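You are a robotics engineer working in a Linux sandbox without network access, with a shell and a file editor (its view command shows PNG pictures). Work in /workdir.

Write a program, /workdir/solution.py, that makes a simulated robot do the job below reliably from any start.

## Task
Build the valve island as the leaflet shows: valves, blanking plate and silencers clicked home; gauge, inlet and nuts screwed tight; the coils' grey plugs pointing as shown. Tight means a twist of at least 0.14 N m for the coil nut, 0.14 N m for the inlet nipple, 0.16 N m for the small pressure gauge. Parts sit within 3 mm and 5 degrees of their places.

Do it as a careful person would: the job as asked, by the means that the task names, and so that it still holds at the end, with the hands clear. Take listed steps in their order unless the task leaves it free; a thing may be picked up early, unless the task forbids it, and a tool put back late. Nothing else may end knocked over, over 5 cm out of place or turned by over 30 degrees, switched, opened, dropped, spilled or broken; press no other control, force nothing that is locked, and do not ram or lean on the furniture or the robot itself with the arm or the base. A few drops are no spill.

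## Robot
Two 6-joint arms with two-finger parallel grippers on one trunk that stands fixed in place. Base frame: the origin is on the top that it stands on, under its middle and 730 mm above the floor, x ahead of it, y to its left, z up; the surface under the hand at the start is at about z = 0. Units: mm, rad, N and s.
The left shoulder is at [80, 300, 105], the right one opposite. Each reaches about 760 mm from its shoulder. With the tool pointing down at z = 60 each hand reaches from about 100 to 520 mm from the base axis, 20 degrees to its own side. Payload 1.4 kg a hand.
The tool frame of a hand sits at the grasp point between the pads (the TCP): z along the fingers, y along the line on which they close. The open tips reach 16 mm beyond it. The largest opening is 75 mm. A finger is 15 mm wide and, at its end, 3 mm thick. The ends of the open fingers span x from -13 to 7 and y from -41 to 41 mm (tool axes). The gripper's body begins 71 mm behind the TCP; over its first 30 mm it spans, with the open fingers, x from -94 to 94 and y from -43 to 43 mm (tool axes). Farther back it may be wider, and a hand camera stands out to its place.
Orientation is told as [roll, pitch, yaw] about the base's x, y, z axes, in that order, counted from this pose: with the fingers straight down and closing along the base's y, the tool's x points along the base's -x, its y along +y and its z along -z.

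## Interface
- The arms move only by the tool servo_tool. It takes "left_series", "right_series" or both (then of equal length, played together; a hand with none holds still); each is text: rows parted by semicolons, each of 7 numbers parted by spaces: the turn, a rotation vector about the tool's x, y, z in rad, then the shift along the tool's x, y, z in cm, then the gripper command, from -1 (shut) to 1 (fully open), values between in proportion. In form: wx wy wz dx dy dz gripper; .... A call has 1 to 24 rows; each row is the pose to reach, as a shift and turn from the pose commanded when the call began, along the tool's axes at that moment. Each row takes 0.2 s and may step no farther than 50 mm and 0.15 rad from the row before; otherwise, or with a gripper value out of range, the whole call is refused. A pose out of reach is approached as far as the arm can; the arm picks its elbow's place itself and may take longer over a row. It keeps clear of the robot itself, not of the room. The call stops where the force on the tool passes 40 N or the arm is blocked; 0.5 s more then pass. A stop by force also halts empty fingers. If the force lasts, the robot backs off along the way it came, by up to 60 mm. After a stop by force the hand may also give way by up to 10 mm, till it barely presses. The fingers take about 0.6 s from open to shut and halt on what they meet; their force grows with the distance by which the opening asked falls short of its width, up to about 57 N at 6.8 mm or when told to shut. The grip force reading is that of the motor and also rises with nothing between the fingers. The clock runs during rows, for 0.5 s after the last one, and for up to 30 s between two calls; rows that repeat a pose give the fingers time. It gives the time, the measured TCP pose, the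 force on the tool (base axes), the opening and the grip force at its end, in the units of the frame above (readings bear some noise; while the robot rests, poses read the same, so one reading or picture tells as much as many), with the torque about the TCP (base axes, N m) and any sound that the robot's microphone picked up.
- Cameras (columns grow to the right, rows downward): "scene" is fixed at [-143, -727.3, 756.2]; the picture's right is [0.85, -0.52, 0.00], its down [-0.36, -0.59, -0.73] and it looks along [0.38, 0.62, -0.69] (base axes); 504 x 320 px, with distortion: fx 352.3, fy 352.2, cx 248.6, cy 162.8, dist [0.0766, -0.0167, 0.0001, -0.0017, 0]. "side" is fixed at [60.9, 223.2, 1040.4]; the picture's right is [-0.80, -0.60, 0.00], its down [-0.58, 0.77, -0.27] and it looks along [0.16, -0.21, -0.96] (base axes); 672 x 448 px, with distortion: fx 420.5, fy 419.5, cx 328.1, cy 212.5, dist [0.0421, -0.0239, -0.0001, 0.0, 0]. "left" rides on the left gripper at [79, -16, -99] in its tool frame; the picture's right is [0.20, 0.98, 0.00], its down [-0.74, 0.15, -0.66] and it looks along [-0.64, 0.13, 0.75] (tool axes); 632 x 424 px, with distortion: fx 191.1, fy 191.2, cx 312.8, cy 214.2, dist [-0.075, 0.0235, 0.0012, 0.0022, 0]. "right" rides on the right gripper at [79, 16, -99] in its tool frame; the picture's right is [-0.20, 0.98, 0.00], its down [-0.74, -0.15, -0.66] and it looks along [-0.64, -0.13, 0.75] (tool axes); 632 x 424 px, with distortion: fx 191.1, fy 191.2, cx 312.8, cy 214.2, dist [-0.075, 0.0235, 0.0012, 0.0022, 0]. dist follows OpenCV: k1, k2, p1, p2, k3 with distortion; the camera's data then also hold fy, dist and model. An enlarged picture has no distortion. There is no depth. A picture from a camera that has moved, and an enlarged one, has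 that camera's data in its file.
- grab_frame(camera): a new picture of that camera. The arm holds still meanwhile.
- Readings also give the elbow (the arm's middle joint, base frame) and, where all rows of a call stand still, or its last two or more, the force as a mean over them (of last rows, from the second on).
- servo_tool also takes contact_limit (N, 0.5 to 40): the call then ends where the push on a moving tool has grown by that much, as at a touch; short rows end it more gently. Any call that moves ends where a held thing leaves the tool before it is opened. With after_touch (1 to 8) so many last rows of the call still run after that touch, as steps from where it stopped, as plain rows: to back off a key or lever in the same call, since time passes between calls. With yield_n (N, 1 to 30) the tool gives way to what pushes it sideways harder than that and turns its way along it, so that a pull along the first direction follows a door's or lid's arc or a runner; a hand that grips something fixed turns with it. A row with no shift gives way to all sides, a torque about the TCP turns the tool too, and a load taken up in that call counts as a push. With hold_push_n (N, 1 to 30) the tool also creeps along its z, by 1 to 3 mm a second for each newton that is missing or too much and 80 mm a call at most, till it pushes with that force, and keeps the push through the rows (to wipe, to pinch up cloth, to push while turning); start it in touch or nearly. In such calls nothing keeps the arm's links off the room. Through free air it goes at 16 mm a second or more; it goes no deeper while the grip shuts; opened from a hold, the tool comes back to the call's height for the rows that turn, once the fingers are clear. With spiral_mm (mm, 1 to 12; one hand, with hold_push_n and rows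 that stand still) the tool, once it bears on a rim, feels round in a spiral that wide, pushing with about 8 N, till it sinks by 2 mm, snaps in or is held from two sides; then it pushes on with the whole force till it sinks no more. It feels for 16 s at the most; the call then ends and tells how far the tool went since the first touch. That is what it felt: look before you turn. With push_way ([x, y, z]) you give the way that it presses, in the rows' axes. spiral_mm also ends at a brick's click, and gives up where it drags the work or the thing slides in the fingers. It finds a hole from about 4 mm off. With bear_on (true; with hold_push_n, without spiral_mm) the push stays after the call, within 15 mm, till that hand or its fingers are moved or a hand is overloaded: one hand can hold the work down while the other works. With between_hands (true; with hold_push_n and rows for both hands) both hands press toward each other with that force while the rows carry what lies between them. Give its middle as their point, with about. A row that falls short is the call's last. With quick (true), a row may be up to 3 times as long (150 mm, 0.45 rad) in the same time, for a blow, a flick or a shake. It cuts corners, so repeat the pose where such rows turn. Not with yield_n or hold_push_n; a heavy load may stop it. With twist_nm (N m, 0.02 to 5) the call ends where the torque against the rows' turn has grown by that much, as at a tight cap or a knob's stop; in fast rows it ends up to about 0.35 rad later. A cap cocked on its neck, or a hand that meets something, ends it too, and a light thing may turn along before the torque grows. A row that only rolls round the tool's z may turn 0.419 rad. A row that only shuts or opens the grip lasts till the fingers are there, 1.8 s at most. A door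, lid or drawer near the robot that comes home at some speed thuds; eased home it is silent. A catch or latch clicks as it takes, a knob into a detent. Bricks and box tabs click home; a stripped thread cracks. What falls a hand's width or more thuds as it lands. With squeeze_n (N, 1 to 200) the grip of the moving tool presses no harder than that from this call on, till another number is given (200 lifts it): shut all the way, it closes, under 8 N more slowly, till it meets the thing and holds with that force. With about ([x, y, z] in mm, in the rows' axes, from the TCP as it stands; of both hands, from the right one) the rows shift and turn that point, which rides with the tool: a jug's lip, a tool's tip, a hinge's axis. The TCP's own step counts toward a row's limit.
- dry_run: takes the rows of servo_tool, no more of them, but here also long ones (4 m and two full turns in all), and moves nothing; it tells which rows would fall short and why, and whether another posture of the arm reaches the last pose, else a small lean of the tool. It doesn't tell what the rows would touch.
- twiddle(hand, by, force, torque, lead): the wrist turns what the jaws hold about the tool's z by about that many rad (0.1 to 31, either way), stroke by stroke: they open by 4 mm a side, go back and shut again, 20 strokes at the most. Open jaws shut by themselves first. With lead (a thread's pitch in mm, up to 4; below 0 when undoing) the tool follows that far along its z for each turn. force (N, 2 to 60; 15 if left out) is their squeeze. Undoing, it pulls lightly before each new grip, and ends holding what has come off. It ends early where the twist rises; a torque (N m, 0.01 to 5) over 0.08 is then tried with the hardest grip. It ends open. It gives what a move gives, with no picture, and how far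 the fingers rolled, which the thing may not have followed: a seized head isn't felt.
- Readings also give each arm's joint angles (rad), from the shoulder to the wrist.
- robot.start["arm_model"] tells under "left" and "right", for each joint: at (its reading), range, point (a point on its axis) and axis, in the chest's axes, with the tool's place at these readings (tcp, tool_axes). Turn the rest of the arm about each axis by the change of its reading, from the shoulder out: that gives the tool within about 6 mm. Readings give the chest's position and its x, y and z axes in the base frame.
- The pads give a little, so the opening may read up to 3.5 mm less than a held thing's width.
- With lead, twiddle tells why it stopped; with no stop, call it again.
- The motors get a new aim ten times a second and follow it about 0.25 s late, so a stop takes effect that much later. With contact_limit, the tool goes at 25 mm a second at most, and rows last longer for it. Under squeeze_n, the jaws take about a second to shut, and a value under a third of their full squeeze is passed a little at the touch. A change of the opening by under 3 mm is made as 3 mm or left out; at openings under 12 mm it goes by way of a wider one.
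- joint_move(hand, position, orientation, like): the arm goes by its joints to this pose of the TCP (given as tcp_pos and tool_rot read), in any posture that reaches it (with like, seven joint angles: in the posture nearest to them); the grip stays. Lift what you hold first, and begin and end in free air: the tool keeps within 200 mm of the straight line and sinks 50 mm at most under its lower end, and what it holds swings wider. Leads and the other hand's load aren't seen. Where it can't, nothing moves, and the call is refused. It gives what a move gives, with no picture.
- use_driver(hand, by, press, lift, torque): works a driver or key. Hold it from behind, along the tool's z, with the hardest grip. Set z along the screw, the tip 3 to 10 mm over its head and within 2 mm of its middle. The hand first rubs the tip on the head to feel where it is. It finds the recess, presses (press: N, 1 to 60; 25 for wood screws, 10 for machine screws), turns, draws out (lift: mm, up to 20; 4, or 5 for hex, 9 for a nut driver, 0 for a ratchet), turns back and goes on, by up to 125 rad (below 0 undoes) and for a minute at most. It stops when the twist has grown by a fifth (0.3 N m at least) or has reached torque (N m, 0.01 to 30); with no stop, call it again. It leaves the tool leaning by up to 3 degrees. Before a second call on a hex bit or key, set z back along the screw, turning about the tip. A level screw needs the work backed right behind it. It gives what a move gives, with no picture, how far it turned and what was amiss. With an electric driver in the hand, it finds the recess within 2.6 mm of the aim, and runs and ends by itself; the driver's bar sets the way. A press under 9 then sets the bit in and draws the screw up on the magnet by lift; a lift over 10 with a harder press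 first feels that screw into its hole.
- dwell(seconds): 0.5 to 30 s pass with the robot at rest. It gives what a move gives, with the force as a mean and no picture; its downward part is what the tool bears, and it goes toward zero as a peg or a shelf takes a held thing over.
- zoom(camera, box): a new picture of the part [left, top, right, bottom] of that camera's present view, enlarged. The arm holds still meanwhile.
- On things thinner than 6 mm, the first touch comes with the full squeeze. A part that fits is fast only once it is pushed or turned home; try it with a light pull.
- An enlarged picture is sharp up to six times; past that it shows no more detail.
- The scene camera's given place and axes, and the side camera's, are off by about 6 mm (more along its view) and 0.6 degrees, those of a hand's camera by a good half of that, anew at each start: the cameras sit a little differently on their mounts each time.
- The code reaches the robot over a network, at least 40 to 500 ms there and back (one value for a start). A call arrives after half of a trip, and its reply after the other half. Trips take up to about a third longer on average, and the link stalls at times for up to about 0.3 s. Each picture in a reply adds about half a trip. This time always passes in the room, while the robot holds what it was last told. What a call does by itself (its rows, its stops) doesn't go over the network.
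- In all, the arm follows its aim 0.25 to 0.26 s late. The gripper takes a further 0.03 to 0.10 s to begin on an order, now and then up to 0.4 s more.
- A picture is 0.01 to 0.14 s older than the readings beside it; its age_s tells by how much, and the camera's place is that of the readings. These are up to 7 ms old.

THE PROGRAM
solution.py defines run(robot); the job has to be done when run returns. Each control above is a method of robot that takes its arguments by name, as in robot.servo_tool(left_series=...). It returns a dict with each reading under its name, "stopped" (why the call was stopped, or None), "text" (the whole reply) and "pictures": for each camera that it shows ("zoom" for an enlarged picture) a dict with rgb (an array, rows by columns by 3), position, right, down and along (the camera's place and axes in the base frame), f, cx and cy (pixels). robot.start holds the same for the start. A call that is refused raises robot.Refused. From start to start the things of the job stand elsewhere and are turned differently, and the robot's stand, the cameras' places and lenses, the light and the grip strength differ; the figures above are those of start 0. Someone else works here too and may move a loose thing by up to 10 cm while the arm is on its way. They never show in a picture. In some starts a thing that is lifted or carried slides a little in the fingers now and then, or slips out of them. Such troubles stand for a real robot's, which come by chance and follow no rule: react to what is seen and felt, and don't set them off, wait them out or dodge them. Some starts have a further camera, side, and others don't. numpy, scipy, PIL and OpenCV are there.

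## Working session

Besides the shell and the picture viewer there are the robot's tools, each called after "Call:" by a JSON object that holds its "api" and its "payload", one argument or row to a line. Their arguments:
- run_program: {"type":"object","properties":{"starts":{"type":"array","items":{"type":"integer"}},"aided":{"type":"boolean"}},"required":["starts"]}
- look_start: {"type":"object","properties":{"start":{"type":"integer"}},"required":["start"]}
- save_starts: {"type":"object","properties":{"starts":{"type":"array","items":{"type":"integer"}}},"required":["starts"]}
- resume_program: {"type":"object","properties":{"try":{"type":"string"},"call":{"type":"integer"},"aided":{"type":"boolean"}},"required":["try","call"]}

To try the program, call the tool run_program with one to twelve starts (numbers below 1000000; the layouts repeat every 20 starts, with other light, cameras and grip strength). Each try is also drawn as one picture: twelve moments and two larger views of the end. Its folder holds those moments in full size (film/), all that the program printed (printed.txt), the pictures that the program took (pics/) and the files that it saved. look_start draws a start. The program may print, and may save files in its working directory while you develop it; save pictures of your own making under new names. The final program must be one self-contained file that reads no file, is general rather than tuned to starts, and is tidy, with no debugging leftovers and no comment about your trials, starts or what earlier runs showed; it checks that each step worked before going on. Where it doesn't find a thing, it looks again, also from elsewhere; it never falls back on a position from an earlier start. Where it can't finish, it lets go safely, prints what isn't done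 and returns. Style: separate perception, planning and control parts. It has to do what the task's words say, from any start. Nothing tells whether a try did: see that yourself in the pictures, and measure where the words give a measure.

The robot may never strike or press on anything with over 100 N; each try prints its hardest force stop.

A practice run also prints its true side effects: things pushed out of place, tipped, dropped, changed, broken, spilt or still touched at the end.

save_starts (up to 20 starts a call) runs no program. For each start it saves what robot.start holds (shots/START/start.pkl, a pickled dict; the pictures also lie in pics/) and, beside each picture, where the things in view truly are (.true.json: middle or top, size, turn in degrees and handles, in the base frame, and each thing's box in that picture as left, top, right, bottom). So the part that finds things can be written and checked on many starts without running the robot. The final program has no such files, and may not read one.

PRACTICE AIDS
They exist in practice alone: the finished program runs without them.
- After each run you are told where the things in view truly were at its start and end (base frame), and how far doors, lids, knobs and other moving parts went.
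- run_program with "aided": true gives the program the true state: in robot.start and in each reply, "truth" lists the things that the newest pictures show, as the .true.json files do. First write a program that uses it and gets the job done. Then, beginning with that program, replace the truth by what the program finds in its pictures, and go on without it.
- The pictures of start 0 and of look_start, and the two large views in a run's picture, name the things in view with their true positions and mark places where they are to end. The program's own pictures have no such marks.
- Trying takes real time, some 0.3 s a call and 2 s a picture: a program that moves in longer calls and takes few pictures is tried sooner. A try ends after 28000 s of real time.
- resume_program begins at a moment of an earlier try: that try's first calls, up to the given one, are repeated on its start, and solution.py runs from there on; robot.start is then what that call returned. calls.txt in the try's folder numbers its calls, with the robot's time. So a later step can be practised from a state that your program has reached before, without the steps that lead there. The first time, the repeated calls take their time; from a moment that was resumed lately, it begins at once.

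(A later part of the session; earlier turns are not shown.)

```bash
cd /workdir && ls && wc -l src/*
```

```text
build.py
dev
pics
runs
shots
solution.py
src
start0
states.txt
tools
v
    20 src/00_head.py
   153 src/10_geometry.py
   190 src/20_solids.py
   115 src/25_models.py
   106 src/27_kinds.py
   301 src/30_pictures.py
    87 src/35_calibration.py
   231 src/40_finding.py
   160 src/45_scene.py
   168 src/50_space.py
   268 src/55_grasps.py
    78 src/57_berth.py
   163 src/60_arm.py
   172 src/62_cell.py
   139 src/65_handling.py
   215 src/67_fitting.py
    99 src/70_job.py
  2665 total
```

```bash
cd /workdir && cat src/00_head.py src/27_kinds.py src/55_grasps.py
```

```text
"""Builds the valve island with two soft arms and their hand cameras.

Geometry    poses, solid models of the things, the arms' kinematics
Perception  fits the models to pictures, calibrates the arms, finds the parts
Planning    chooses grasps, regrasps and free paths
Control     moves the arms; picks, sets down, clicks in and screws in
Job         the leaflet's steps, each checked before the next

Lengths are in mm, angles in rad, forces in N.  A pose is a 4 x 4 matrix.
"""
from collections import Counter
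from contextlib import suppress
from dataclasses import dataclass, field
from functools import cache, cached_property, lru_cache
from itertools import product

import cv2
import numpy as np
from scipy.spatial import ConvexHull, cKDTree
from scipy.spatial.transform import Rotation
# ======================================================================================
# Geometry: the kinds of parts, and where the leaflet puts them
# ======================================================================================

@dataclass(eq=False)
class Kind:
    name: str
    shape: Shape
    colours: tuple                    # the materials that give it away from afar
    ups: list                         # its directions that point up when it rests
    stands: list                      # those of them in which it may be set down
    slack: float                      # the tilt from which it settles into them by itself
    grips: list                       # (point, closing direction, width)
    twins: list = ()                  # turns that change its looks but little
    flips: list = ()                  # turns, other than about z, that change nothing

    @cached_property
    def turns(self):
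        """All turns that change nothing."""
        turns = turn(Z, circle_steps(min(self.shape.folds, 24)))
        return np.concatenate([turns, *[turns @ flip for flip in self.flips]])


def half_turns(centre, *axes):
    return [shift(*centre) @ turn(axis, np.pi) @ inverse(shift(*centre)) for axis in axes]


def valve_kind(name, colour):
    grips = [((0, y, 18), X, 24.2) for y in (-12, 0, 12)] + [((0, 0, z), Y, 57.5) for z in (15, 20)]
    return Kind(name, valve_shape(colour), (colour,), [Z, X, -X, Y, -Y], [Z, X, -X], 0.26,
                [*grips, ((0, STEM, 45), Y, 8.9)], half_turns((0, 0, 15), X, Y, Z))


BLUE_VALVE, RED_VALVE, GREEN_VALVE = (valve_kind(f"{name} valve", colour) for name, colour
                                      in (("blue", BLUE), ("red", RED), ("green", GREEN)))
COIL_KIND = Kind("coil", COIL, (BLACK,), [Z, X, -X, -Z, Y], [Z, X, -X, Y], 0.26,
                 [((0, 0, 14), X, 23), ((0, 0, 19), X, 23), ((0, 7.875, 17), Y, 42.65),
                  ((0, -5, 14), Z, 26.9)],
                 half_turns((0, 0, 14), Y))
PLATE_KIND = Kind("blanking plate", PLATE, (BLACK,), [Z, X, -Z], [Z, X], 0.3,
                  [((0, 0, z), Y, 57.4) for z in (4, 8, 12)] + [((0, y, 9), X, 24.2) for y in (-12, 0, 12)]
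                  + [((0, 0, 8), Z, 15.3)], half_turns((0, 0, 8), Y))
NUT_KIND = Kind("coil nut", NUT, (BRASS,), [Z, X], [Z], 0.4, [((0, 0, 7), Y, 20.45), ((0, 0, 6), Z, 11.6)],
                flips=half_turns((0, 0, 6), X))
SILENCER_KIND = Kind("silencer", SILENCER, (WHITE,), [X], [X], 0.0,
                     [((0, 0, 30), Y, 14.85), ((0, 0, 39), Y, 14.85), ((0, 0, 25), Z, 49)])
NIPPLE_KIND = Kind("inlet nipple", NIPPLE, (BRASS,), [Y, Z], [Z, Y], 0.0,
                   [*[((0, 0, 29), way, 11.3) for way in turn(Z, circle_steps(24)[:4])[:, :3, 0]],
                    ((0, 0, 37), X, 11.3), ((0, 0, 15), Y, 19.95), ((0, 0, 15), X, 23),
                    ((0, 0, 21), Z, 41.6), ((3, 0, 21), Z, 41.6)],
                   [*half_turns((0, 0, 17), X), turn(Z, np.pi / 6)])
GAUGE_LEANING = unit([0.73, 0, 0.68])
GAUGE_KIND = Kind("gauge", GAUGE, (WHITE, BLACK), [Z, GAUGE_LEANING, X, -Z], [GAUGE_LEANING, X], 0.13,
                  [((0, 0, 26), Y, 39.7), ((0, 0, 17.6), Z, 35.05)])


@dataclass(eq=False)
class Seat:
    """Where a part belongs, in the manifold's frame, and how it gets there."""

    kind: Kind
    at: tuple
    way: str                          # "screw", "click" or "slide"
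    travel: float                     # from the first touch to home
    lean: float                       # the most by which the tool may lean from the part's axis
    torque: float = 0.0               # N m that count as tight
    wrench: tuple = None              # the TCP's height on the part, and the width, for tightening

    @property
    def centred(self):
        return shift(*self.at)


# The leaflet's steps, in its order.  Stems and grey plugs point away from the blue tag.
VALVE_STATIONS = [STATIONS[index] for index in (0, 1, 3)]
SEATS = [
    Seat(GAUGE_KIND, (GAUGE_PORT, 0, TOP - 7.5), "screw", 7.5, 0.0, 0.16, (35, 39.7)),
    Seat(NIPPLE_KIND, (INLET_PORT, 0, TOP - 8), "screw", 8, 0.0, 0.14, (27.5, 23)),
    *[Seat(SILENCER_KIND, (SILENCER_PORT, y, TOP - 11.7), "click", 11.2, 0.95) for y in (21, -21)],
    Seat(BLUE_VALVE, (STATIONS[0], 0, TOP), "click", 8, 0.3),
    Seat(RED_VALVE, (STATIONS[1], 0, TOP), "click", 8, 0.3),
    Seat(PLATE_KIND, (STATIONS[2], 0, TOP), "click", 8, 0.3),
    Seat(GREEN_VALVE, (STATIONS[3], 0, TOP), "click", 8, 0.3),
    *[Seat(COIL_KIND, (x, STEM, TOP + VALVE_HEIGHT), "slide", 37, 0.45) for x in VALVE_STATIONS],
    *[Seat(NUT_KIND, (x, STEM, TOP + VALVE_HEIGHT + COIL_HEIGHT), "screw", 9, 0.0, 0.14, (19, 20.45))
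      for x in VALVE_STATIONS],
]
NEEDED = Counter(seat.kind for seat in SEATS)


@dataclass(eq=False)
class Thing:
    """A shape at a pose.  Parts have a kind; they are loose, held or fitted."""

    shape: Shape
    place: np.ndarray
    kind: Kind = None
    state: str = "loose"
    seat: Seat = None

    @property
    def centre(self):
        return carry(self.place, self.shape.centre)

    def __iter__(self):
        return iter((self.shape, self.place))
# ======================================================================================
# Planning: grasps, and the way of a part to its seat
# ======================================================================================

TIP = 16.0                 # the fingers end this far beyond the TCP
LIFT = 30.0                # straight way above each grasp
SEAT_PLAY = 3.5            # between a fitted part and each finger that lets go of it
PAD = grid_of(np.arange(-7, 4.1, 1), [0.0], np.arange(-2, TIP + 0.1, 1.5)).reshape(-1, 3)


@dataclass
class Grasps:
    tools: np.ndarray                 # the tool's poses in the part's frame
    widths: np.ndarray
    costs: np.ndarray


@cache
def grasps_of(kind):
    """All grasps whose pads lie well on the part while the rest of the hand keeps off it."""
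    shape, found = kind.shape, []
    turns = (turn(Y, circle_steps(48))[:, None] @ turn(Z, [0, np.pi])).reshape(-1, 4, 4)
    for point, direction, width in kind.grips:
        sets = shift(*point) @ aligning(Y, direction) @ turns[:, None] @ shift(0, 0, np.array([3.5, 7, 11]) - TIP)
        tools = sets.reshape(-1, 4, 4)
        touch = np.min([(shape.depth(carry(tools, PAD + side * (width / 2 - 0.5) * Y)) > 0).mean(1)
                        for side in (1, -1)], 0)
        ends, rest, _ = hand_points(int(width) + 3, 1)
        fingers = np.r_[ends[::2], rest[norm(rest) < 70], PAD[::3] + (width / 2 + 1) * Y,
                        PAD[::3] - (width / 2 + 1) * Y]
        fine = touch > 0.07
        fine[fine] = shape.depth(carry(tools[fine], fingers)).max(1) < 0
        cost = 0.25 / touch[fine] + norm(point - shape.centre) / 25
        found.append((tools[fine], np.full(len(cost), width), cost))
    return Grasps(*map(np.concatenate, zip(*found)))


def opening_for(width, play):
    return min(width + 2 * play, OPEN)


def way_out(tools):
    """The direction along the pads that is nearest to straight up."""
    return unit(Z - tools[..., :3, 1] * tools[..., 2:3, 1])


def over_table(tools, widths):
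    """Whether the open hand stays above z = 0."""
    fine = np.zeros(len(tools), bool)
    for width in np.unique(widths):
        corners, these = hand_points(int(width) + 10, 1)[2], widths == width
        heights = tools[these, 2, :3] @ corners.T + tools[these, 2, 3:]
        fine[these] = (heights > np.where(corners[:, 2] > -14, 1.2, 2.5)).all(1)
    return fine


def strain(arm, tools, widths, relief, rise=LIFT, play=5.0):
    """A cost for holding the open hand at each pose and rising from it; endless where it can't."""
    if len(tools) > 10000:
        return np.concatenate([strain(arm, *half, relief, rise, play)
                               for half in zip(np.array_split(tools, 2), np.array_split(widths, 2))])
    costs = np.full(len(tools), np.inf)
    near = np.flatnonzero(over_table(tools, widths) & (norm(tools[:, :3, 3] - arm.foot) < 700))
    joints = arm.joints_for(tools[near])
    margin = np.minimum(joint_margin(joints), joint_margin(arm.joints_for(moved(tools[near], rise * Z))))
    for width in np.unique(widths):
        these = np.flatnonzero((widths[near] == width) & (margin > 0.03))
        for chunk in np.array_split(these, 1 + len(these) // 500):
            ends, rest = room_for(arm, joints[chunk], opening_for(width, play), relief)
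            fine = (ends >= 1.2) & (rest >= 2.5)
            costs[near[chunk[fine]]] = 3 / ends[fine] + 6 / rest[fine] + 0.12 / margin[chunk[fine]]
    return costs + 3 * np.abs(tools[:, 2, 1])


def grounded(shape, place):
    return moved(place, -carry(place, shape.corners)[:, 2].min() * Z)


@cache
def holds_of(kind):
    """The ways to hold a kind that stands at the origin, or is tipped and will settle there.

    For each: the grasp's index, the stance's index, the tip, the held pose and the settled one."""
    shape, grasps, rows = kind.shape, grasps_of(kind), []
    for stance, up in enumerate(kind.stands):
        rest = grounded(shape, aligning(up, Z) @ inverse(shift(*shape.centre)))
        corners, left = carry(rest, shape.corners), np.ones(len(grasps.tools), bool)
        tips = [(0.0, X), *product((kind.slack / 2, kind.slack), (X, -X, Y, -Y))]
        for (tip, way), twin in product(tips, kind.turns):
            edge = pose(position=way * (corners[corners[:, 2] < 1] @ way).max())
            held = grounded(shape, edge @ turn(np.cross(Z, way), tip) @ inverse(edge) @ rest @ twin)
            tools = held @ grasps.tools
            fine = left & (np.abs(tools[:, 2, 1]) < 0.06 + tip) & over_table(tools, grasps.widths)
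            rows += [(index, stance, tip, held, rest @ twin) for index in np.flatnonzero(fine)]
            left &= ~fine
    return [np.array(column) for column in zip(*rows)]


def free_spots(scene, relief, arms, radius, shunned):
    """Level, roomy places: some within easy reach of each arm, some that both can reach."""
    def around(diameter):
        return spots[:, None] + np.c_[ring(diameter, 16), np.zeros(16)]

    spots = grid_of(np.arange(150, 470, 10.0), np.arange(-570, 571, 10.0), [0.0]).reshape(-1, 3)
    spots[:, 2] = relief.height(spots)
    for point in shunned:
        spots = spots[norm(spots[:, :2] - point[:2]) > 110]
    if len(scene.clutter):
        spots = spots[cKDTree(scene.clutter[:, :2]).query(spots[:, :2], [4])[0][:, 0] > radius + 5]
    spots = spots[(relief.height(spots, 6) < np.minimum(spots[:, 2], BOARD_TOP) + 1)
                  & (relief.height(around(44)).min(1) > spots[:, 2] - 1)]
    uneven = (np.abs(relief.height(around(2 * radius + 6), 3) - spots[:, 2:]) > 1).mean(1)
    crowd = np.mean([relief.height(around(diameter), 6) > 25 for diameter in (70, 130, 220)], (0, 2))
    outs, chosen = np.array([norm(spots - arm.foot) for arm in arms]), []
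    for out in (*outs, outs.max(0)):
        count = len(chosen) + 4
        for spot in spots[np.argsort(4 * uneven + 4 * crowd + np.abs(out - 320) / 80)]:
            if len(chosen) < count and all(norm(spot - other) > 45 for other in chosen):
                chosen.append(spot)
    return np.reshape(chosen, (-1, 3))


def rests_freely(shape, places, relief):
    """Whether the shape stands on level ground at these poses, with room round it."""
    points = carry(places, shape.outline)
    floor = points[..., 2].min(1, keepdims=True)
    return ((relief.height(points, 4) < floor + 1.5) & (relief.height(points) > floor - 1.5)).all(1)


@dataclass
class Move:
    """One pick and put."""

    arm: object
    part: Thing
    grasp: np.ndarray
    width: float
    play: float                       # between each open finger and the part
    goal: np.ndarray                  # the part's pose as the fingers open
    rest: np.ndarray                  # its pose afterwards
    seat: Seat                        # None where it is only set down
    cost: float
    origin: np.ndarray = None         # its pose before

    @property
    def holds(self):
        return self.arm.opening == 0 and self.arm.gap > max(self.width - 12, 4)

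    @property
    def load(self):
        """The held part's outline in the tool's frame."""
        return carry(inverse(self.grasp), self.part.shape.outline) if self.part.state == "held" else None


class Planner:
    """Plans backward for one kind: what each grasp leads to, for each arm, and at what cost."""

    def __init__(self, scene, kind, reliefs, shunned=()):
        self.scene, self.kind, self.reliefs, self.shunned = scene, kind, reliefs, shunned
        self.grasps = grasps_of(kind)
        self.costs = {arm: np.full(len(self.grasps.tools), np.inf) for arm in reliefs}
        self.puts = {arm: {} for arm in reliefs}

    def offer(self, arm, indices, costs, goals, rests, seat=None):
        """Keeps for each grasp the cheapest way to put the part."""
        costs = costs + self.grasps.costs[indices]
        order = np.argsort(costs)
        for best in order[np.unique(indices[order], return_index=True)[1]]:
            if costs[best] < self.costs[arm][indices[best]]:
                self.costs[arm][indices[best]] = costs[best]
                self.puts[arm][indices[best]] = goals[best], rests[best], seat

    def add_seat(self, seat, manifold):
        """Offers the seat to the grasps that suit it; a thread needs the round grip, on its axis."""
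        tools, widths = self.kind.turns[:, None] @ self.grasps.tools, self.grasps.widths
        leans, screwed = np.pi - tilt_of(tools), seat.way == "screw"
        coaxial = (norm(tools[..., :2, 3]) < 0.1) & (widths == widths[0])
        ways, indices = np.nonzero((leans <= seat.lean + 0.01) & (coaxial | (not screwed)))
        goals = manifold @ seat.centred @ self.kind.turns[ways]
        tools = goals @ self.grasps.tools[indices]
        for arm, relief in self.reliefs.items():
            rolled = np.nan_to_num(arm.joints_for(tools)[:, 5] + 0.8).clip(0)
            costs = (strain(arm, tools, widths[indices], relief, seat.travel + 8, SEAT_PLAY)
                     + 1.5 * leans[ways, indices] * (seat.lean < 0.5) + 0.4 * rolled * screwed)
            self.offer(arm, indices, costs, goals, goals, seat)

    @cached_property
    def stagings(self):
        """Every hold at every free spot and heading: grasp, rest's number, tip, poses and strains."""
        indices, stances, tips, held, settled = holds_of(self.kind)
        relief = next(iter(self.reliefs.values()))
        spots = free_spots(self.scene, relief, self.reliefs, self.kind.shape.radius, self.shunned)
        ontos = on_table(spots[:, :1], spots[:, 1:2], circle_steps(12), spots[:, 2:])
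        rests = ontos[:, :, None] @ settled[np.unique(stances, return_index=True)[1]]
        free = rests_freely(self.kind.shape, rests.reshape(-1, 4, 4), relief).reshape(rests.shape[:3])
        spot, heading, hold = np.nonzero(free[..., np.unique(stances, return_inverse=True)[1]])
        onto = ontos[spot, heading]
        alike = (np.abs(settled[hold, 2, 2]) > 0.99) & (self.kind.shape.folds > 2)
        numbers = (spot * 12 + heading * ~alike) * len(self.kind.stands) + stances[hold]
        tools = onto @ (held @ self.grasps.tools[indices])[hold]
        strains = {arm: strain(arm, tools, self.grasps.widths[indices[hold]], relief)
                   + 0.7 * (np.pi - tilt_of(tools)) for arm, relief in self.reliefs.items()}
        fine = np.isfinite(np.min(list(strains.values()), 0))
        onto, hold = onto[fine], hold[fine]
        return (indices[hold], numbers[fine], tips[hold], onto @ held[hold], onto @ settled[hold],
                {arm: costs[fine] for arm, costs in strains.items()})

    def add_staging(self, at_most=np.inf):
        """Offers to set the part down, at the cost of the best way on from there."""
        indices, numbers, tips, goals, rests, strains = self.stagings
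        onward = np.full(numbers.max(initial=0) + 1, at_most)
        for arm, costs in strains.items():
            np.minimum.at(onward, numbers, np.where(tips, np.inf, costs + self.costs[arm][indices]))
        for arm, costs in strains.items():
            self.offer(arm, indices, 2 + costs + 8 * tips + onward[numbers], goals, rests)

    def moves(self, part, reliefs, chance):
        """For each arm and opening, the best move that begins with the part as it lies."""
        for (arm, relief), play in product(reliefs.items(), (5.0, 2.5)):
            usable = np.isfinite(self.costs[arm]) & np.ones((len(self.kind.turns), 1), bool)
            ways, indices = np.nonzero(usable)
            grasps, widths = self.kind.turns[ways] @ self.grasps.tools[indices], self.grasps.widths[indices]
            totals = (self.costs[arm][indices] + chance * RANDOM.random(len(ways)) + 15 / play - 3
                      + strain(arm, part.place @ grasps, widths, relief, play=play))
            if np.isfinite(totals).any():
                best = totals.argmin()
                *places, seat = self.puts[arm][indices[best]]
                yield Move(arm, part, grasps[best], widths[best], play,
                           *(places @ inverse(self.kind.turns[ways[best]])), seat, totals[best])


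def cheapest(moves):
    return min(moves, key=lambda move: move.cost, default=None)


def plan_toward(scene, seat, reliefs, chance, ignored=()):
    """The next move toward filling the seat; `reliefs` gives each arm's, without some things."""
    parts = {part: reliefs([part, *ignored]) for part in scene.loose(seat.kind)}
    planner = Planner(scene, seat.kind, reliefs([*parts, *ignored] if len(parts) == 1 else ignored))
    planner.add_seat(seat, scene.manifold.place)
    for stages in range(4):
        move = cheapest(move for part, own in parts.items() for move in planner.moves(part, own, chance))
        if stages == 3 or move and move.cost < 9 + 7 * stages:
            return move
        planner.add_staging()


def plan_removal(scene, part, reliefs, chance, shunned):
    """A move that takes the part anywhere but near these points."""
    planner = Planner(scene, part.kind, reliefs(), shunned)
    planner.add_staging(0.0)
    return cheapest(planner.moves(part, reliefs([part]), chance))


def plan_move(scene, seat, reliefs, chance):
    """The next move toward filling the seat; where other parts hinder, one that makes room."""
    move = plan_toward(scene, seat, reliefs, chance)
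    if move:
        return move
    points = np.array([carry(scene.manifold.place, seat.at), *[part.centre for part in scene.loose(seat.kind)]])
    others, ignored = [part for part in scene.having("loose") if part.kind is not seat.kind], []
    for part in sorted(others, key=lambda part: norm(points - part.centre).min()):
        removal = plan_removal(scene, part, reliefs, chance, [*points, part.centre])
        if removal:
            ignored.append(part)
            if plan_toward(scene, seat, reliefs, chance, ignored):
                return removal
    return None
```

```bash
cd /workdir && cat src/60_arm.py src/62_cell.py src/65_handling.py
```

```text
# ======================================================================================
# Control: one arm
# ======================================================================================

OPEN = 75.0
STIFFNESS = np.array([80, 80, 80, 10, 10, 10]) * 1e3   # of each joint, N mm / rad
FRICTION = np.array([4, 12, 8, 6, 6, 9]) * 1e-3        # by which each joint trails its aim


def camera_pose(data):
    left, _, right = np.linalg.svd(np.array([data["right"], data["down"], data["along"]]).T)
    return pose(left @ right, data["position"])


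class Setback(Exception):
    """A step went wrong; the job takes it up again from how things stand."""


class Stuck(Exception):
    """The job can't go on."""


class Lost(Setback):
    """A part, or the manifold, is not where it was thought to be."""

    def __init__(self, thing):
        super().__init__(f"the {thing.kind.name if thing.kind else 'manifold'} is not where it was")
        self.thing = thing


class Arm:
    """Joint values are as the motors read them; poses are true ones, as far as calibrated."""

    def __init__(self, robot, hand):
        self.robot, self.hand = robot, hand
        self.side = 1 if hand == "left" else -1
        self.base = self.foot = np.array([60.0, 300.0 * self.side, 0.0])
        self.note(robot.start)
        self.start_rates = jacobian(self.base, self.joints)[:3]
        self.aim, self.opening = self.joints.copy(), OPEN
        self.lens = robot.start["pictures"][hand]
        self.given_mount = inverse(forward(self.base, self.joints)) @ camera_pose(self.lens)
        self.mount, self.errors = self.given_mount, np.zeros(6)
        self.gains = white_balance([self.lens["rgb"]])
        self.parking, self.heard = folded(0.2 * self.side), ""

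    def note(self, reply):
        def reading(name):
            return np.array(reply[f"{self.hand}_{name}"], float)
        rotation = Rotation.from_euler("xyz", reading("tool_rot")).as_matrix()
        self.joints = backward(self.base, pose(rotation, reading("tcp_pos")) @ TOOL_DOWN)
        self.gap, self.force, self.moment = float(reading("finger_gap")), reading("contact_force"), reading("moment")
        self.reply = reply
        return reply

    @property
    def tool(self):
        return self.tool_at(self.joints)

    def tool_at(self, joints):
        return forward(self.foot, joints + self.errors)

    def joints_for(self, tools):
        return backward(self.foot, tools) - self.errors

    def play(self, rows, **options):
        """Sends joint aims, one for each fifth of a second."""
        rows = np.clip(rows, JOINT_LOW, JOINT_HIGH)
        for first in range(0, len(rows), 24):
            part = rows[first:first + 24]
            steps = between(forward(self.foot, self.aim), forward(self.foot, part))
            grip = np.full(len(part), self.opening / OPEN * 2 - 1)
            text = "; ".join(" ".join(f"{number:.5f}" for number in row)
                             for row in np.c_[steps[:, 3:], steps[:, :3] / 10, grip])
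            try:
                reply = self.note(self.robot.servo_tool(**{f"{self.hand}_series": text}, **options))
            except self.robot.Refused as refusal:
                raise Setback(f"a move was refused: {refusal}") from refusal
            self.heard += reply["text"]
            if "out of reach" in reply["text"]:
                reply["stopped"] = "out of reach"
            if reply["stopped"]:
                self.take_up()
                break
            self.aim = part[-1].copy()
        return reply

    def take_up(self):
        """Makes the pose that the arm has reached its aim."""
        reply = self.reply
        self.aim = self.joints.copy()
        with suppress(self.robot.Refused):
            self.note(self.robot.joint_move(
                hand=self.hand, position=list(reply[f"{self.hand}_tcp_pos"]),
                orientation=list(reply[f"{self.hand}_tool_rot"])))

    def follow(self, path, pace=35.0, hold=1, **options):
        """Goes along a dense path of joints at `pace` mm a row, easing in and out."""
        path = np.vstack([self.aim, path])
        if not np.isfinite(path).all():
            raise Setback("a pose is out of reach")
        tools = forward(self.foot, path)
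        steps = between(tools[:-1], tools[1:])
        cost = np.maximum(norm(steps[:, :3]) / pace, norm(steps[:, 3:]) / min(0.135, pace / 120))
        marks = np.r_[0, np.cumsum(cost + 1e-9)]
        count = int(np.ceil(marks[-1] + 1.5))
        speeds = np.minimum(1, np.minimum(np.arange(1, count + 1) / 2, np.arange(count, 0, -1) / 3))
        rows = np.array([np.interp(speeds.cumsum() / speeds.sum() * marks[-1], marks, column)
                         for column in path.T]).T
        return self.play(np.vstack([rows] + [rows[-1]] * hold), **options)

    def swing(self, joints, **options):
        return self.follow(np.linspace(self.aim, joints, 30), **options)

    def lead_for(self, joints, force=(0, 0, 0), torque=(0, 0, 0), point=None):
        """How far the aim has to lead these joints for a force at a point, and a torque (N mm)."""
        lever = np.zeros(3) if point is None else point - self.tool_at(joints)[:3, 3]
        load = np.r_[force, np.cross(lever, force) + torque]
        return jacobian(self.foot, joints + self.errors).T @ load / STIFFNESS

    def trace(self, tools, pace=12.0, lead=0.0, **options):
        """Goes through tool poses from where the arm is, with each joint led by its friction."""
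        path = np.vstack([self.joints, self.joints_for(tools)])
        reached = np.isfinite(path).all(1)
        if not reached[1:].any():
            raise Setback("a pose is out of reach")
        path, lead = path[reached], np.broadcast_to(lead, (len(tools), 6))[reached[1:]]
        recent = path[1:] - path[np.maximum(np.arange(1, len(path)) - 4, 0)]
        return self.follow(path[1:] + FRICTION * np.tanh(recent / 0.0015) + lead, pace, **options)

    def glide(self, tool, pace=12.0, **options):
        start = self.tool
        return self.trace(start @ as_pose(np.linspace(0, 1, 13)[1:, None] * between(start, tool)), pace, **options)

    def rise(self, height):
        return self.glide(moved(self.tool, height * Z))

    def relax(self):
        """Takes the aim back to where the arm is, so that it presses on nothing."""
        return self.swing(self.joints.copy(), pace=10.0)

    def set_opening(self, opening, **options):
        self.opening = float(np.clip(opening, 0, OPEN))
        return self.play([self.aim] * 2, **options)

    def shoot(self, point=None, span=60.0, box=None):
        """A picture of `span` mm to each side of a point, or of a box of the camera's view."""
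        camera = self.tool @ self.mount
        width, height = self.lens["rgb"].shape[1::-1]
        if box is None:
            local = carry(inverse(camera), point)
            slope = local[:2] / max(local[2], 20)
            bend = 1 + np.polyval([self.lens["dist"][1], self.lens["dist"][0], 0], min(slope @ slope, 2))
            middle = slope * bend * self.lens["f"] + [self.lens["cx"], self.lens["cy"]]
            half = np.clip(span * self.lens["f"] * norm(local) / max(local[2], 20) ** 2, 36, 200)
            half = np.array([1.5, 1]) * 2 * round(half / 2)
            middle = np.rint(middle).clip(half, [width, height] - half)
            box = (*(middle - half), *(middle + half))
        data = self.robot.zoom(camera=self.hand, box=[int(edge) for edge in box])["pictures"]["zoom"]
        picture = Picture(data, camera, self.gains)
        picture.arm, picture.joints, picture.data = self, self.joints.copy(), data
        picture.in_front = [(hand_in_view(round(self.gap, 1)), inverse(self.mount))]
        return picture
# ======================================================================================
# Control: both arms in the scene; looking round
# ======================================================================================

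NEAR_BOX, WIDE_BOX = (130, 0, 490, 240), (66, 0, 566, 332)


class Cell:
    def __init__(self, robot):
        self.arms = [Arm(robot, "left"), Arm(robot, "right")]
        self.scene = Scene(self.arms)

    def other(self, arm):
        return self.arms[arm is self.arms[0]]

    def relief(self, arm, without=(), added=()):
        idle = self.other(arm)
        parked = (PARKED_ARM, on_table(*idle.foot[:2], idle.parking[0]))
        return Relief([*self.scene.obstacles(without), *added, parked])

    def reliefs(self, without=(), added=()):
        return {arm: self.relief(arm, without, added) for arm in self.arms}

    def park(self, arm):
        if norm(arm.aim - arm.parking) > 0.05:
            self.travel(arm, arm.parking, self.relief(arm))

    def go(self, arm, joints, relief, load=None):
        self.park(self.other(arm))
        self.travel(arm, joints, relief, load)

    def travel(self, arm, joints, relief, load=None):
        path = None if joints is None else plan_path(arm, joints, relief, load)
        if path is None:
            raise Setback("there is no free way")
        stopped = arm.follow(path, hold=2)["stopped"]
        if stopped:
            raise Setback(f"the {arm.hand} arm was stopped: {stopped}")

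    def photograph(self, arm, postures, targets, span):
        """Yields a picture of each target, from its posture."""
        relief = self.relief(arm)
        for index in tour(np.reshape(postures, (-1, 6)), arm.aim):
            with suppress(Setback):
                self.go(arm, postures[index], relief)
                yield arm.shoot(targets[index], span)

    def first_look(self, arm, aside):
        """Finds the camera on the hand; then pictures of the middle of the table and of the room."""
        def lookout(heading, out, height, lean, box):
            place = on_table(*arm.foot[:2], -arm.side * heading) @ shift(out, 0, height)
            arm.swing(arm.joints_for(place @ turn(Y, -lean) @ TOOL_DOWN), hold=2)
            return arm.shoot(box=box)

        arm.swing(folded(-0.2 * arm.side), hold=2)
        fingers = []
        for opening in (20, OPEN):
            arm.set_opening(opening)
            fingers.insert(0, (arm.shoot(carry(arm.tool, [0, 0, -8]), 42), arm.gap))
        arm.mount = find_mount(fingers, arm.given_mount)
        pictures = [lookout(0.95 - aside, 215, 200, aside, NEAR_BOX), lookout(0.7, 250, 230, 0.35 + aside, WIDE_BOX),
                    lookout(aside, 230, 230, 0.2, WIDE_BOX)]
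        arm.swing(arm.parking)
        arm.gains = white_balance([arm.lens["rgb"], *(picture.rgb for picture in pictures)])
        for picture in pictures:
            picture.gains = arm.gains
        return pictures

    def find_room(self):
        """Finds the manifold and the furniture, roughly; returns the calibration begun with that."""
        scene = self.scene
        for arm in self.arms:
            arm.swing(arm.parking)
        for aside in (0.0, 0.15, -0.1):
            pictures = [self.first_look(arm, aside) for arm in self.arms]
            fits = [find_manifold(own[0]) for own in pictures]
            best = max(fits, key=lambda fit: fit.share)
            if best.share < 0.55:
                continue
            scene.manifold, calibration = Thing(MANIFOLD, levelled(best.place)), Calibration(self.arms)
            for own, fit in zip(pictures, fits):
                if fit is best or (fit.share > 0.65 and MANIFOLD.apart(fit.place, best.place) < 90):
                    calibration.add(own[0], scene.manifold, fit)
            calibration.solve()
            if self.find_furniture([picture for own in pictures for picture in own[1:]]):
                return calibration, [picture for own in pictures for picture in own[1:]]
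        raise Setback("the manifold and the boards are not in sight")

    def find_furniture(self, pictures):
        scene = self.scene
        for picture in pictures:
            picture.camera = picture.arm.tool_at(picture.joints) @ picture.arm.mount
        boards = [find_board(arm.side, [picture for picture in pictures if picture.arm is arm])
                  for arm in self.arms]
        if all(boards):
            scene.boards, scene.table = boards, find_table(boards, pictures)
            scene.leaflet = find_leaflet(pictures) or scene.leaflet
        return all(boards)

    def calibrate(self, arm, calibration):
        """Looks at the manifold from postures that differ as much as can be."""
        manifold, relief, postures, targets = self.scene.manifold, self.relief(arm), [], []
        for x, distance in grid_of([-60, 60], [200, 270]).reshape(-1, 2):
            target = carry(manifold.place, [x, 0, TOP])
            found, _ = viewpoints(arm, target, distance, relief, (0.2, 0.5, 0.8))
            postures, targets = [*postures, *found], targets + [target] * len(found)
        chosen = spread_out(np.array(postures) * [2, 2, 2, 1.5, 1.5, 1], 10)
        for picture in self.photograph(arm, np.array(postures)[chosen], np.array(targets)[chosen], 90):
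            fit = find_manifold(picture, manifold.place)
            if fit.share > 0.6:
                calibration.add(picture, manifold, fit)
                calibration.solve()

    def survey(self, arm, targets, views=2):
        """Wide pictures of places on the table, each from unlike sides."""
        relief, postures, aims = self.relief(arm), [], []
        for target in targets:
            found, sights = viewpoints(arm, target, 270, relief, (0.25, 0.5, 0.75))
            for bearing in RANDOM.random() * np.pi + circle_steps(views) if len(found) else ():
                wanted = unit(Z + 0.55 * turn(Z, bearing)[:3, 0])
                postures.append(found[(norm(sights - wanted) + 0.05 * np.abs(found[:, 5])).argmin()])
                aims.append(target)
        return list(self.photograph(arm, postures, aims, 125))

    def survey_all(self):
        x, y, _ = np.mean([board.place[:3, 3] for board in self.scene.boards], 0)
        return [picture for arm in self.arms for picture in self.survey(
            arm, grid_of(x + np.array([-85, 95]), y + arm.side * np.array([100, 240, 380, 500]), [10]).reshape(-1, 3))]

    def views_of(self, arm, point, distance, span, load=None):
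        """Yields pictures of a point: from near where the arm is, then from elsewhere."""
        relief = self.relief(arm)
        postures, _ = viewpoints(arm, point, distance, relief, load=load)
        for index in spread_out(postures, 3, norm(postures - arm.aim).argmin()) if len(postures) else ():
            self.go(arm, postures[index], relief, load)
            yield arm.shoot(point, span)

    def find_manifold_again(self, arm, load=None):
        scene = self.scene
        for picture in self.views_of(arm, scene.manifold.centre, 240, 140, load):
            for near in (scene.manifold.place, None):
                fit = find_manifold(picture, near, scene.island)
                if fit.share > 0.6:
                    return scene.move_manifold(levelled(fit.place))
        raise Setback("the manifold is not in sight")

    def search(self, spots=()):
        """Looks for missing parts round these spots, then everywhere."""
        for spot in spots:
            arm = min(self.arms, key=lambda arm: norm(arm.foot - spot))
            self.scene.update(self.survey(arm, [spot * [1, 1, 0] + 10 * Z], 5))
            if not self.scene.missing():
                return
        self.scene.update(self.survey_all())

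    def explore(self):
        """Calibrates both arms and finds everything on the table."""
        scene = self.scene
        calibration, wide = self.find_room()
        for arm in self.arms:
            self.calibrate(arm, calibration)
        self.find_furniture(wide)
        pictures = self.survey_all()
        for picture, board in product(pictures + wide, scene.boards):
            fit = fit_edges(board.shape, board.place, [picture], (5, 3, 1.5, 0.8), information(8, 0.03))
            if fit.length > 400 and fit.share > 0.55:
                calibration.add(picture, board, fit)
        calibration.solve()
        for picture in pictures:
            picture.camera = picture.arm.tool_at(picture.joints) @ picture.arm.mount
        scene.update(pictures)
        scene.unexplored = []
# ======================================================================================
# Control: sliding the manifold; picking parts up and setting them down
# ======================================================================================

SLIDING_FORCE, SLIDING_TORQUE, SLIDING_LIFT = 5.0, 350.0, 8.0


class Handler:
    def __init__(self, cell):
        self.cell, self.scene = cell, cell.scene

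    def slide_manifold(self, slide):
        arm, manifold, relief = slide.arm, self.scene.manifold, self.cell.relief(slide.arm)
        arm.set_opening(OPEN)
        self.cell.go(arm, hover_over(arm, manifold.place @ slide.grasp, relief, LIFT, 10), relief)
        fit = self.scene.fit_island(arm.shoot(manifold.centre, 80))
        if fit.share > 0.6 and MANIFOLD.apart(fit.place, manifold.place) < 10:
            tools = fit.place @ inverse(slide.path[0]) @ slide.path @ slide.grasp
            arm.glide(moved(tools[0], 0.8 * LIFT * Z))
            arm.glide(tools[0])
            arm.set_opening(0, squeeze_n=200)
            if arm.gap > 0.9 * MANIFOLD_WIDTH:
                self.drag(arm, tools)
            self.scene.move_manifold(levelled(arm.tool @ inverse(slide.grasp)))
            self.release(arm, OPEN)
        self.cell.find_manifold_again(arm)

    @staticmethod
    def drag(arm, tools):
        """Goes through the poses in a few stages, each led against the table's friction."""
        effort = 1.0
        for stage in np.array_split(tools[1:], 3) + [tools[-1:]]:
            way = stage[-1][:3, 3] - arm.tool[:3, 3]
            angle = yaw_of(stage[-1] @ inverse(arm.tool))
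            size = max(np.hypot(norm(way), 75 * angle), 3)
            lead = arm.lead_for(arm.joints_for(stage[-1]), effort * SLIDING_FORCE * way / size + SLIDING_LIFT * Z,
                                effort * SLIDING_TORQUE * 75 * angle / size * Z)
            if arm.trace(stage, 8.0, lead)["stopped"]:
                return
            short = (stage[-1][:3, 3] - arm.tool[:3, 3]) @ way + 75 ** 2 * angle * yaw_of(stage[-1] @ inverse(arm.tool))
            effort = np.clip(effort + short / size / 20, 0.3, 2.5)

    def hover(self, move, place, least=LIFT):
        """Goes to over the grasp of the part at that pose, with the part or to take it."""
        arm, relief = move.arm, self.cell.relief(move.arm)
        if move.part.state != "held":
            arm.set_opening(opening_for(move.width, move.play))
        self.cell.go(arm, hover_over(arm, place @ move.grasp, relief, least, 9, move.load), relief, move.load)

    def approach(self, move):
        """Opens the hand over the part; returns the part's pose as this hand sees it."""
        part, planned = move.part, move.part.place
        self.hover(move, planned)
        fit = self.scene.refit(part, [move.arm.shoot(part.centre, 1.3 * part.shape.radius + 12)], twins=True)
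        if not certain(fit):
            raise Lost(part)
        self.scene.lay(part, fit.place)
        if part.shape.apart(planned, part.place) > 6:
            raise Setback(f"the {part.kind.name} lies otherwise than thought")
        return part.shape.nearest(levelled_part(part.kind, fit.place), planned)

    def close_on(self, move, place):
        """Goes down along the pads and shuts the fingers on the part at that pose."""
        arm, tool = move.arm, place @ move.grasp
        arm.glide(moved(tool, min(LIFT, arm.tool[2, 3] - tool[2, 3] - 3) * way_out(tool)))
        arm.glide(tool)
        arm.set_opening(0, squeeze_n=200)
        if not -4 < arm.gap - move.width < 3.5:
            self.release(arm, opening_for(max(move.width, arm.gap), move.play))
            raise Lost(move.part)
        move.part.state = "held"

    def pick(self, move):
        arm, move.origin = move.arm, self.approach(move)
        self.close_on(move, move.origin)
        lifted = moved(move.origin @ move.grasp, LIFT * Z)
        arm.glide(lifted)
        if move.holds and arm.tool[2, 3] < lifted[2, 3] - LIFT / 2:
            self.scene.lay(move.part, move.origin)
            self.release(arm, opening_for(move.width, move.play))
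            raise Setback(f"the {move.part.kind.name} doesn't come up")

    def see_held(self, move, picture):
        """Measures how the part sits in the hand."""
        arm, part = move.arm, move.part
        part.place = arm.tool @ inverse(move.grasp)
        if not move.holds:
            raise Lost(part)
        fit = fit_held(part, arm.tool, picture, self.scene.around(part.centre, 100))
        if fit.share > 0.45:
            part.place, move.grasp = fit.place, inverse(fit.place) @ arm.tool

    def set_down(self, move):
        arm, part = move.arm, move.part
        self.hover(move, move.goal, 15)
        centre = carry(arm.tool @ inverse(move.grasp), part.shape.centre)
        self.see_held(move, arm.shoot(centre, 1.3 * part.shape.radius + 5))
        tool = move.goal @ move.grasp
        arm.glide(moved(tool, 12 * Z))
        for depth in (4, 8, 12):
            arm.glide(moved(tool, -depth * Z), 5.0)
            if arm.tool[2, 3] > tool[2, 3] - depth + 1.5:
                break
        arm.glide(moved(tool, (arm.tool[2, 3] - tool[2, 3]) * Z), 5.0)
        self.scene.lay(part, move.rest)
        self.release(arm, opening_for(move.width, move.play))

    @staticmethod
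    def release(arm, opening):
        arm.relax()
        arm.set_opening(opening)
        arm.rise(LIFT)

    def let_go(self, arm):
        """Lowers whatever the hand holds until it bears on something, and opens."""
        while arm.gap > 4 and arm.tool[2, 3] > TIP + 10:
            goal = moved(arm.tool, -10 * Z)
            arm.glide(goal, 5.0)
            if arm.tool[2, 3] > goal[2, 3] + 4:
                break
        self.release(arm, opening_for(arm.gap, 5))

    def recover(self, move, setback):
        """Puts a held part back where it came from, and looks for what is not where it was."""
        arm, part = move.arm, move.part
        lost = setback.thing if isinstance(setback, Lost) else None
        if part.state == "held":
            part.place = arm.tool @ inverse(move.grasp)
            arm.relax()
            arm.rise(max(LIFT, move.seat.travel + 10 if move.seat else 0))
        if lost is self.scene.manifold:
            self.cell.find_manifold_again(arm, move.load)
        if part.state == "held" and move.holds:
            move.goal = move.rest = move.origin
            self.set_down(move)
        elif part.state == "held" or lost is part:
            self.scene.parts.remove(part)
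            arm.set_opening(OPEN)
            self.cell.search([part.centre])
```

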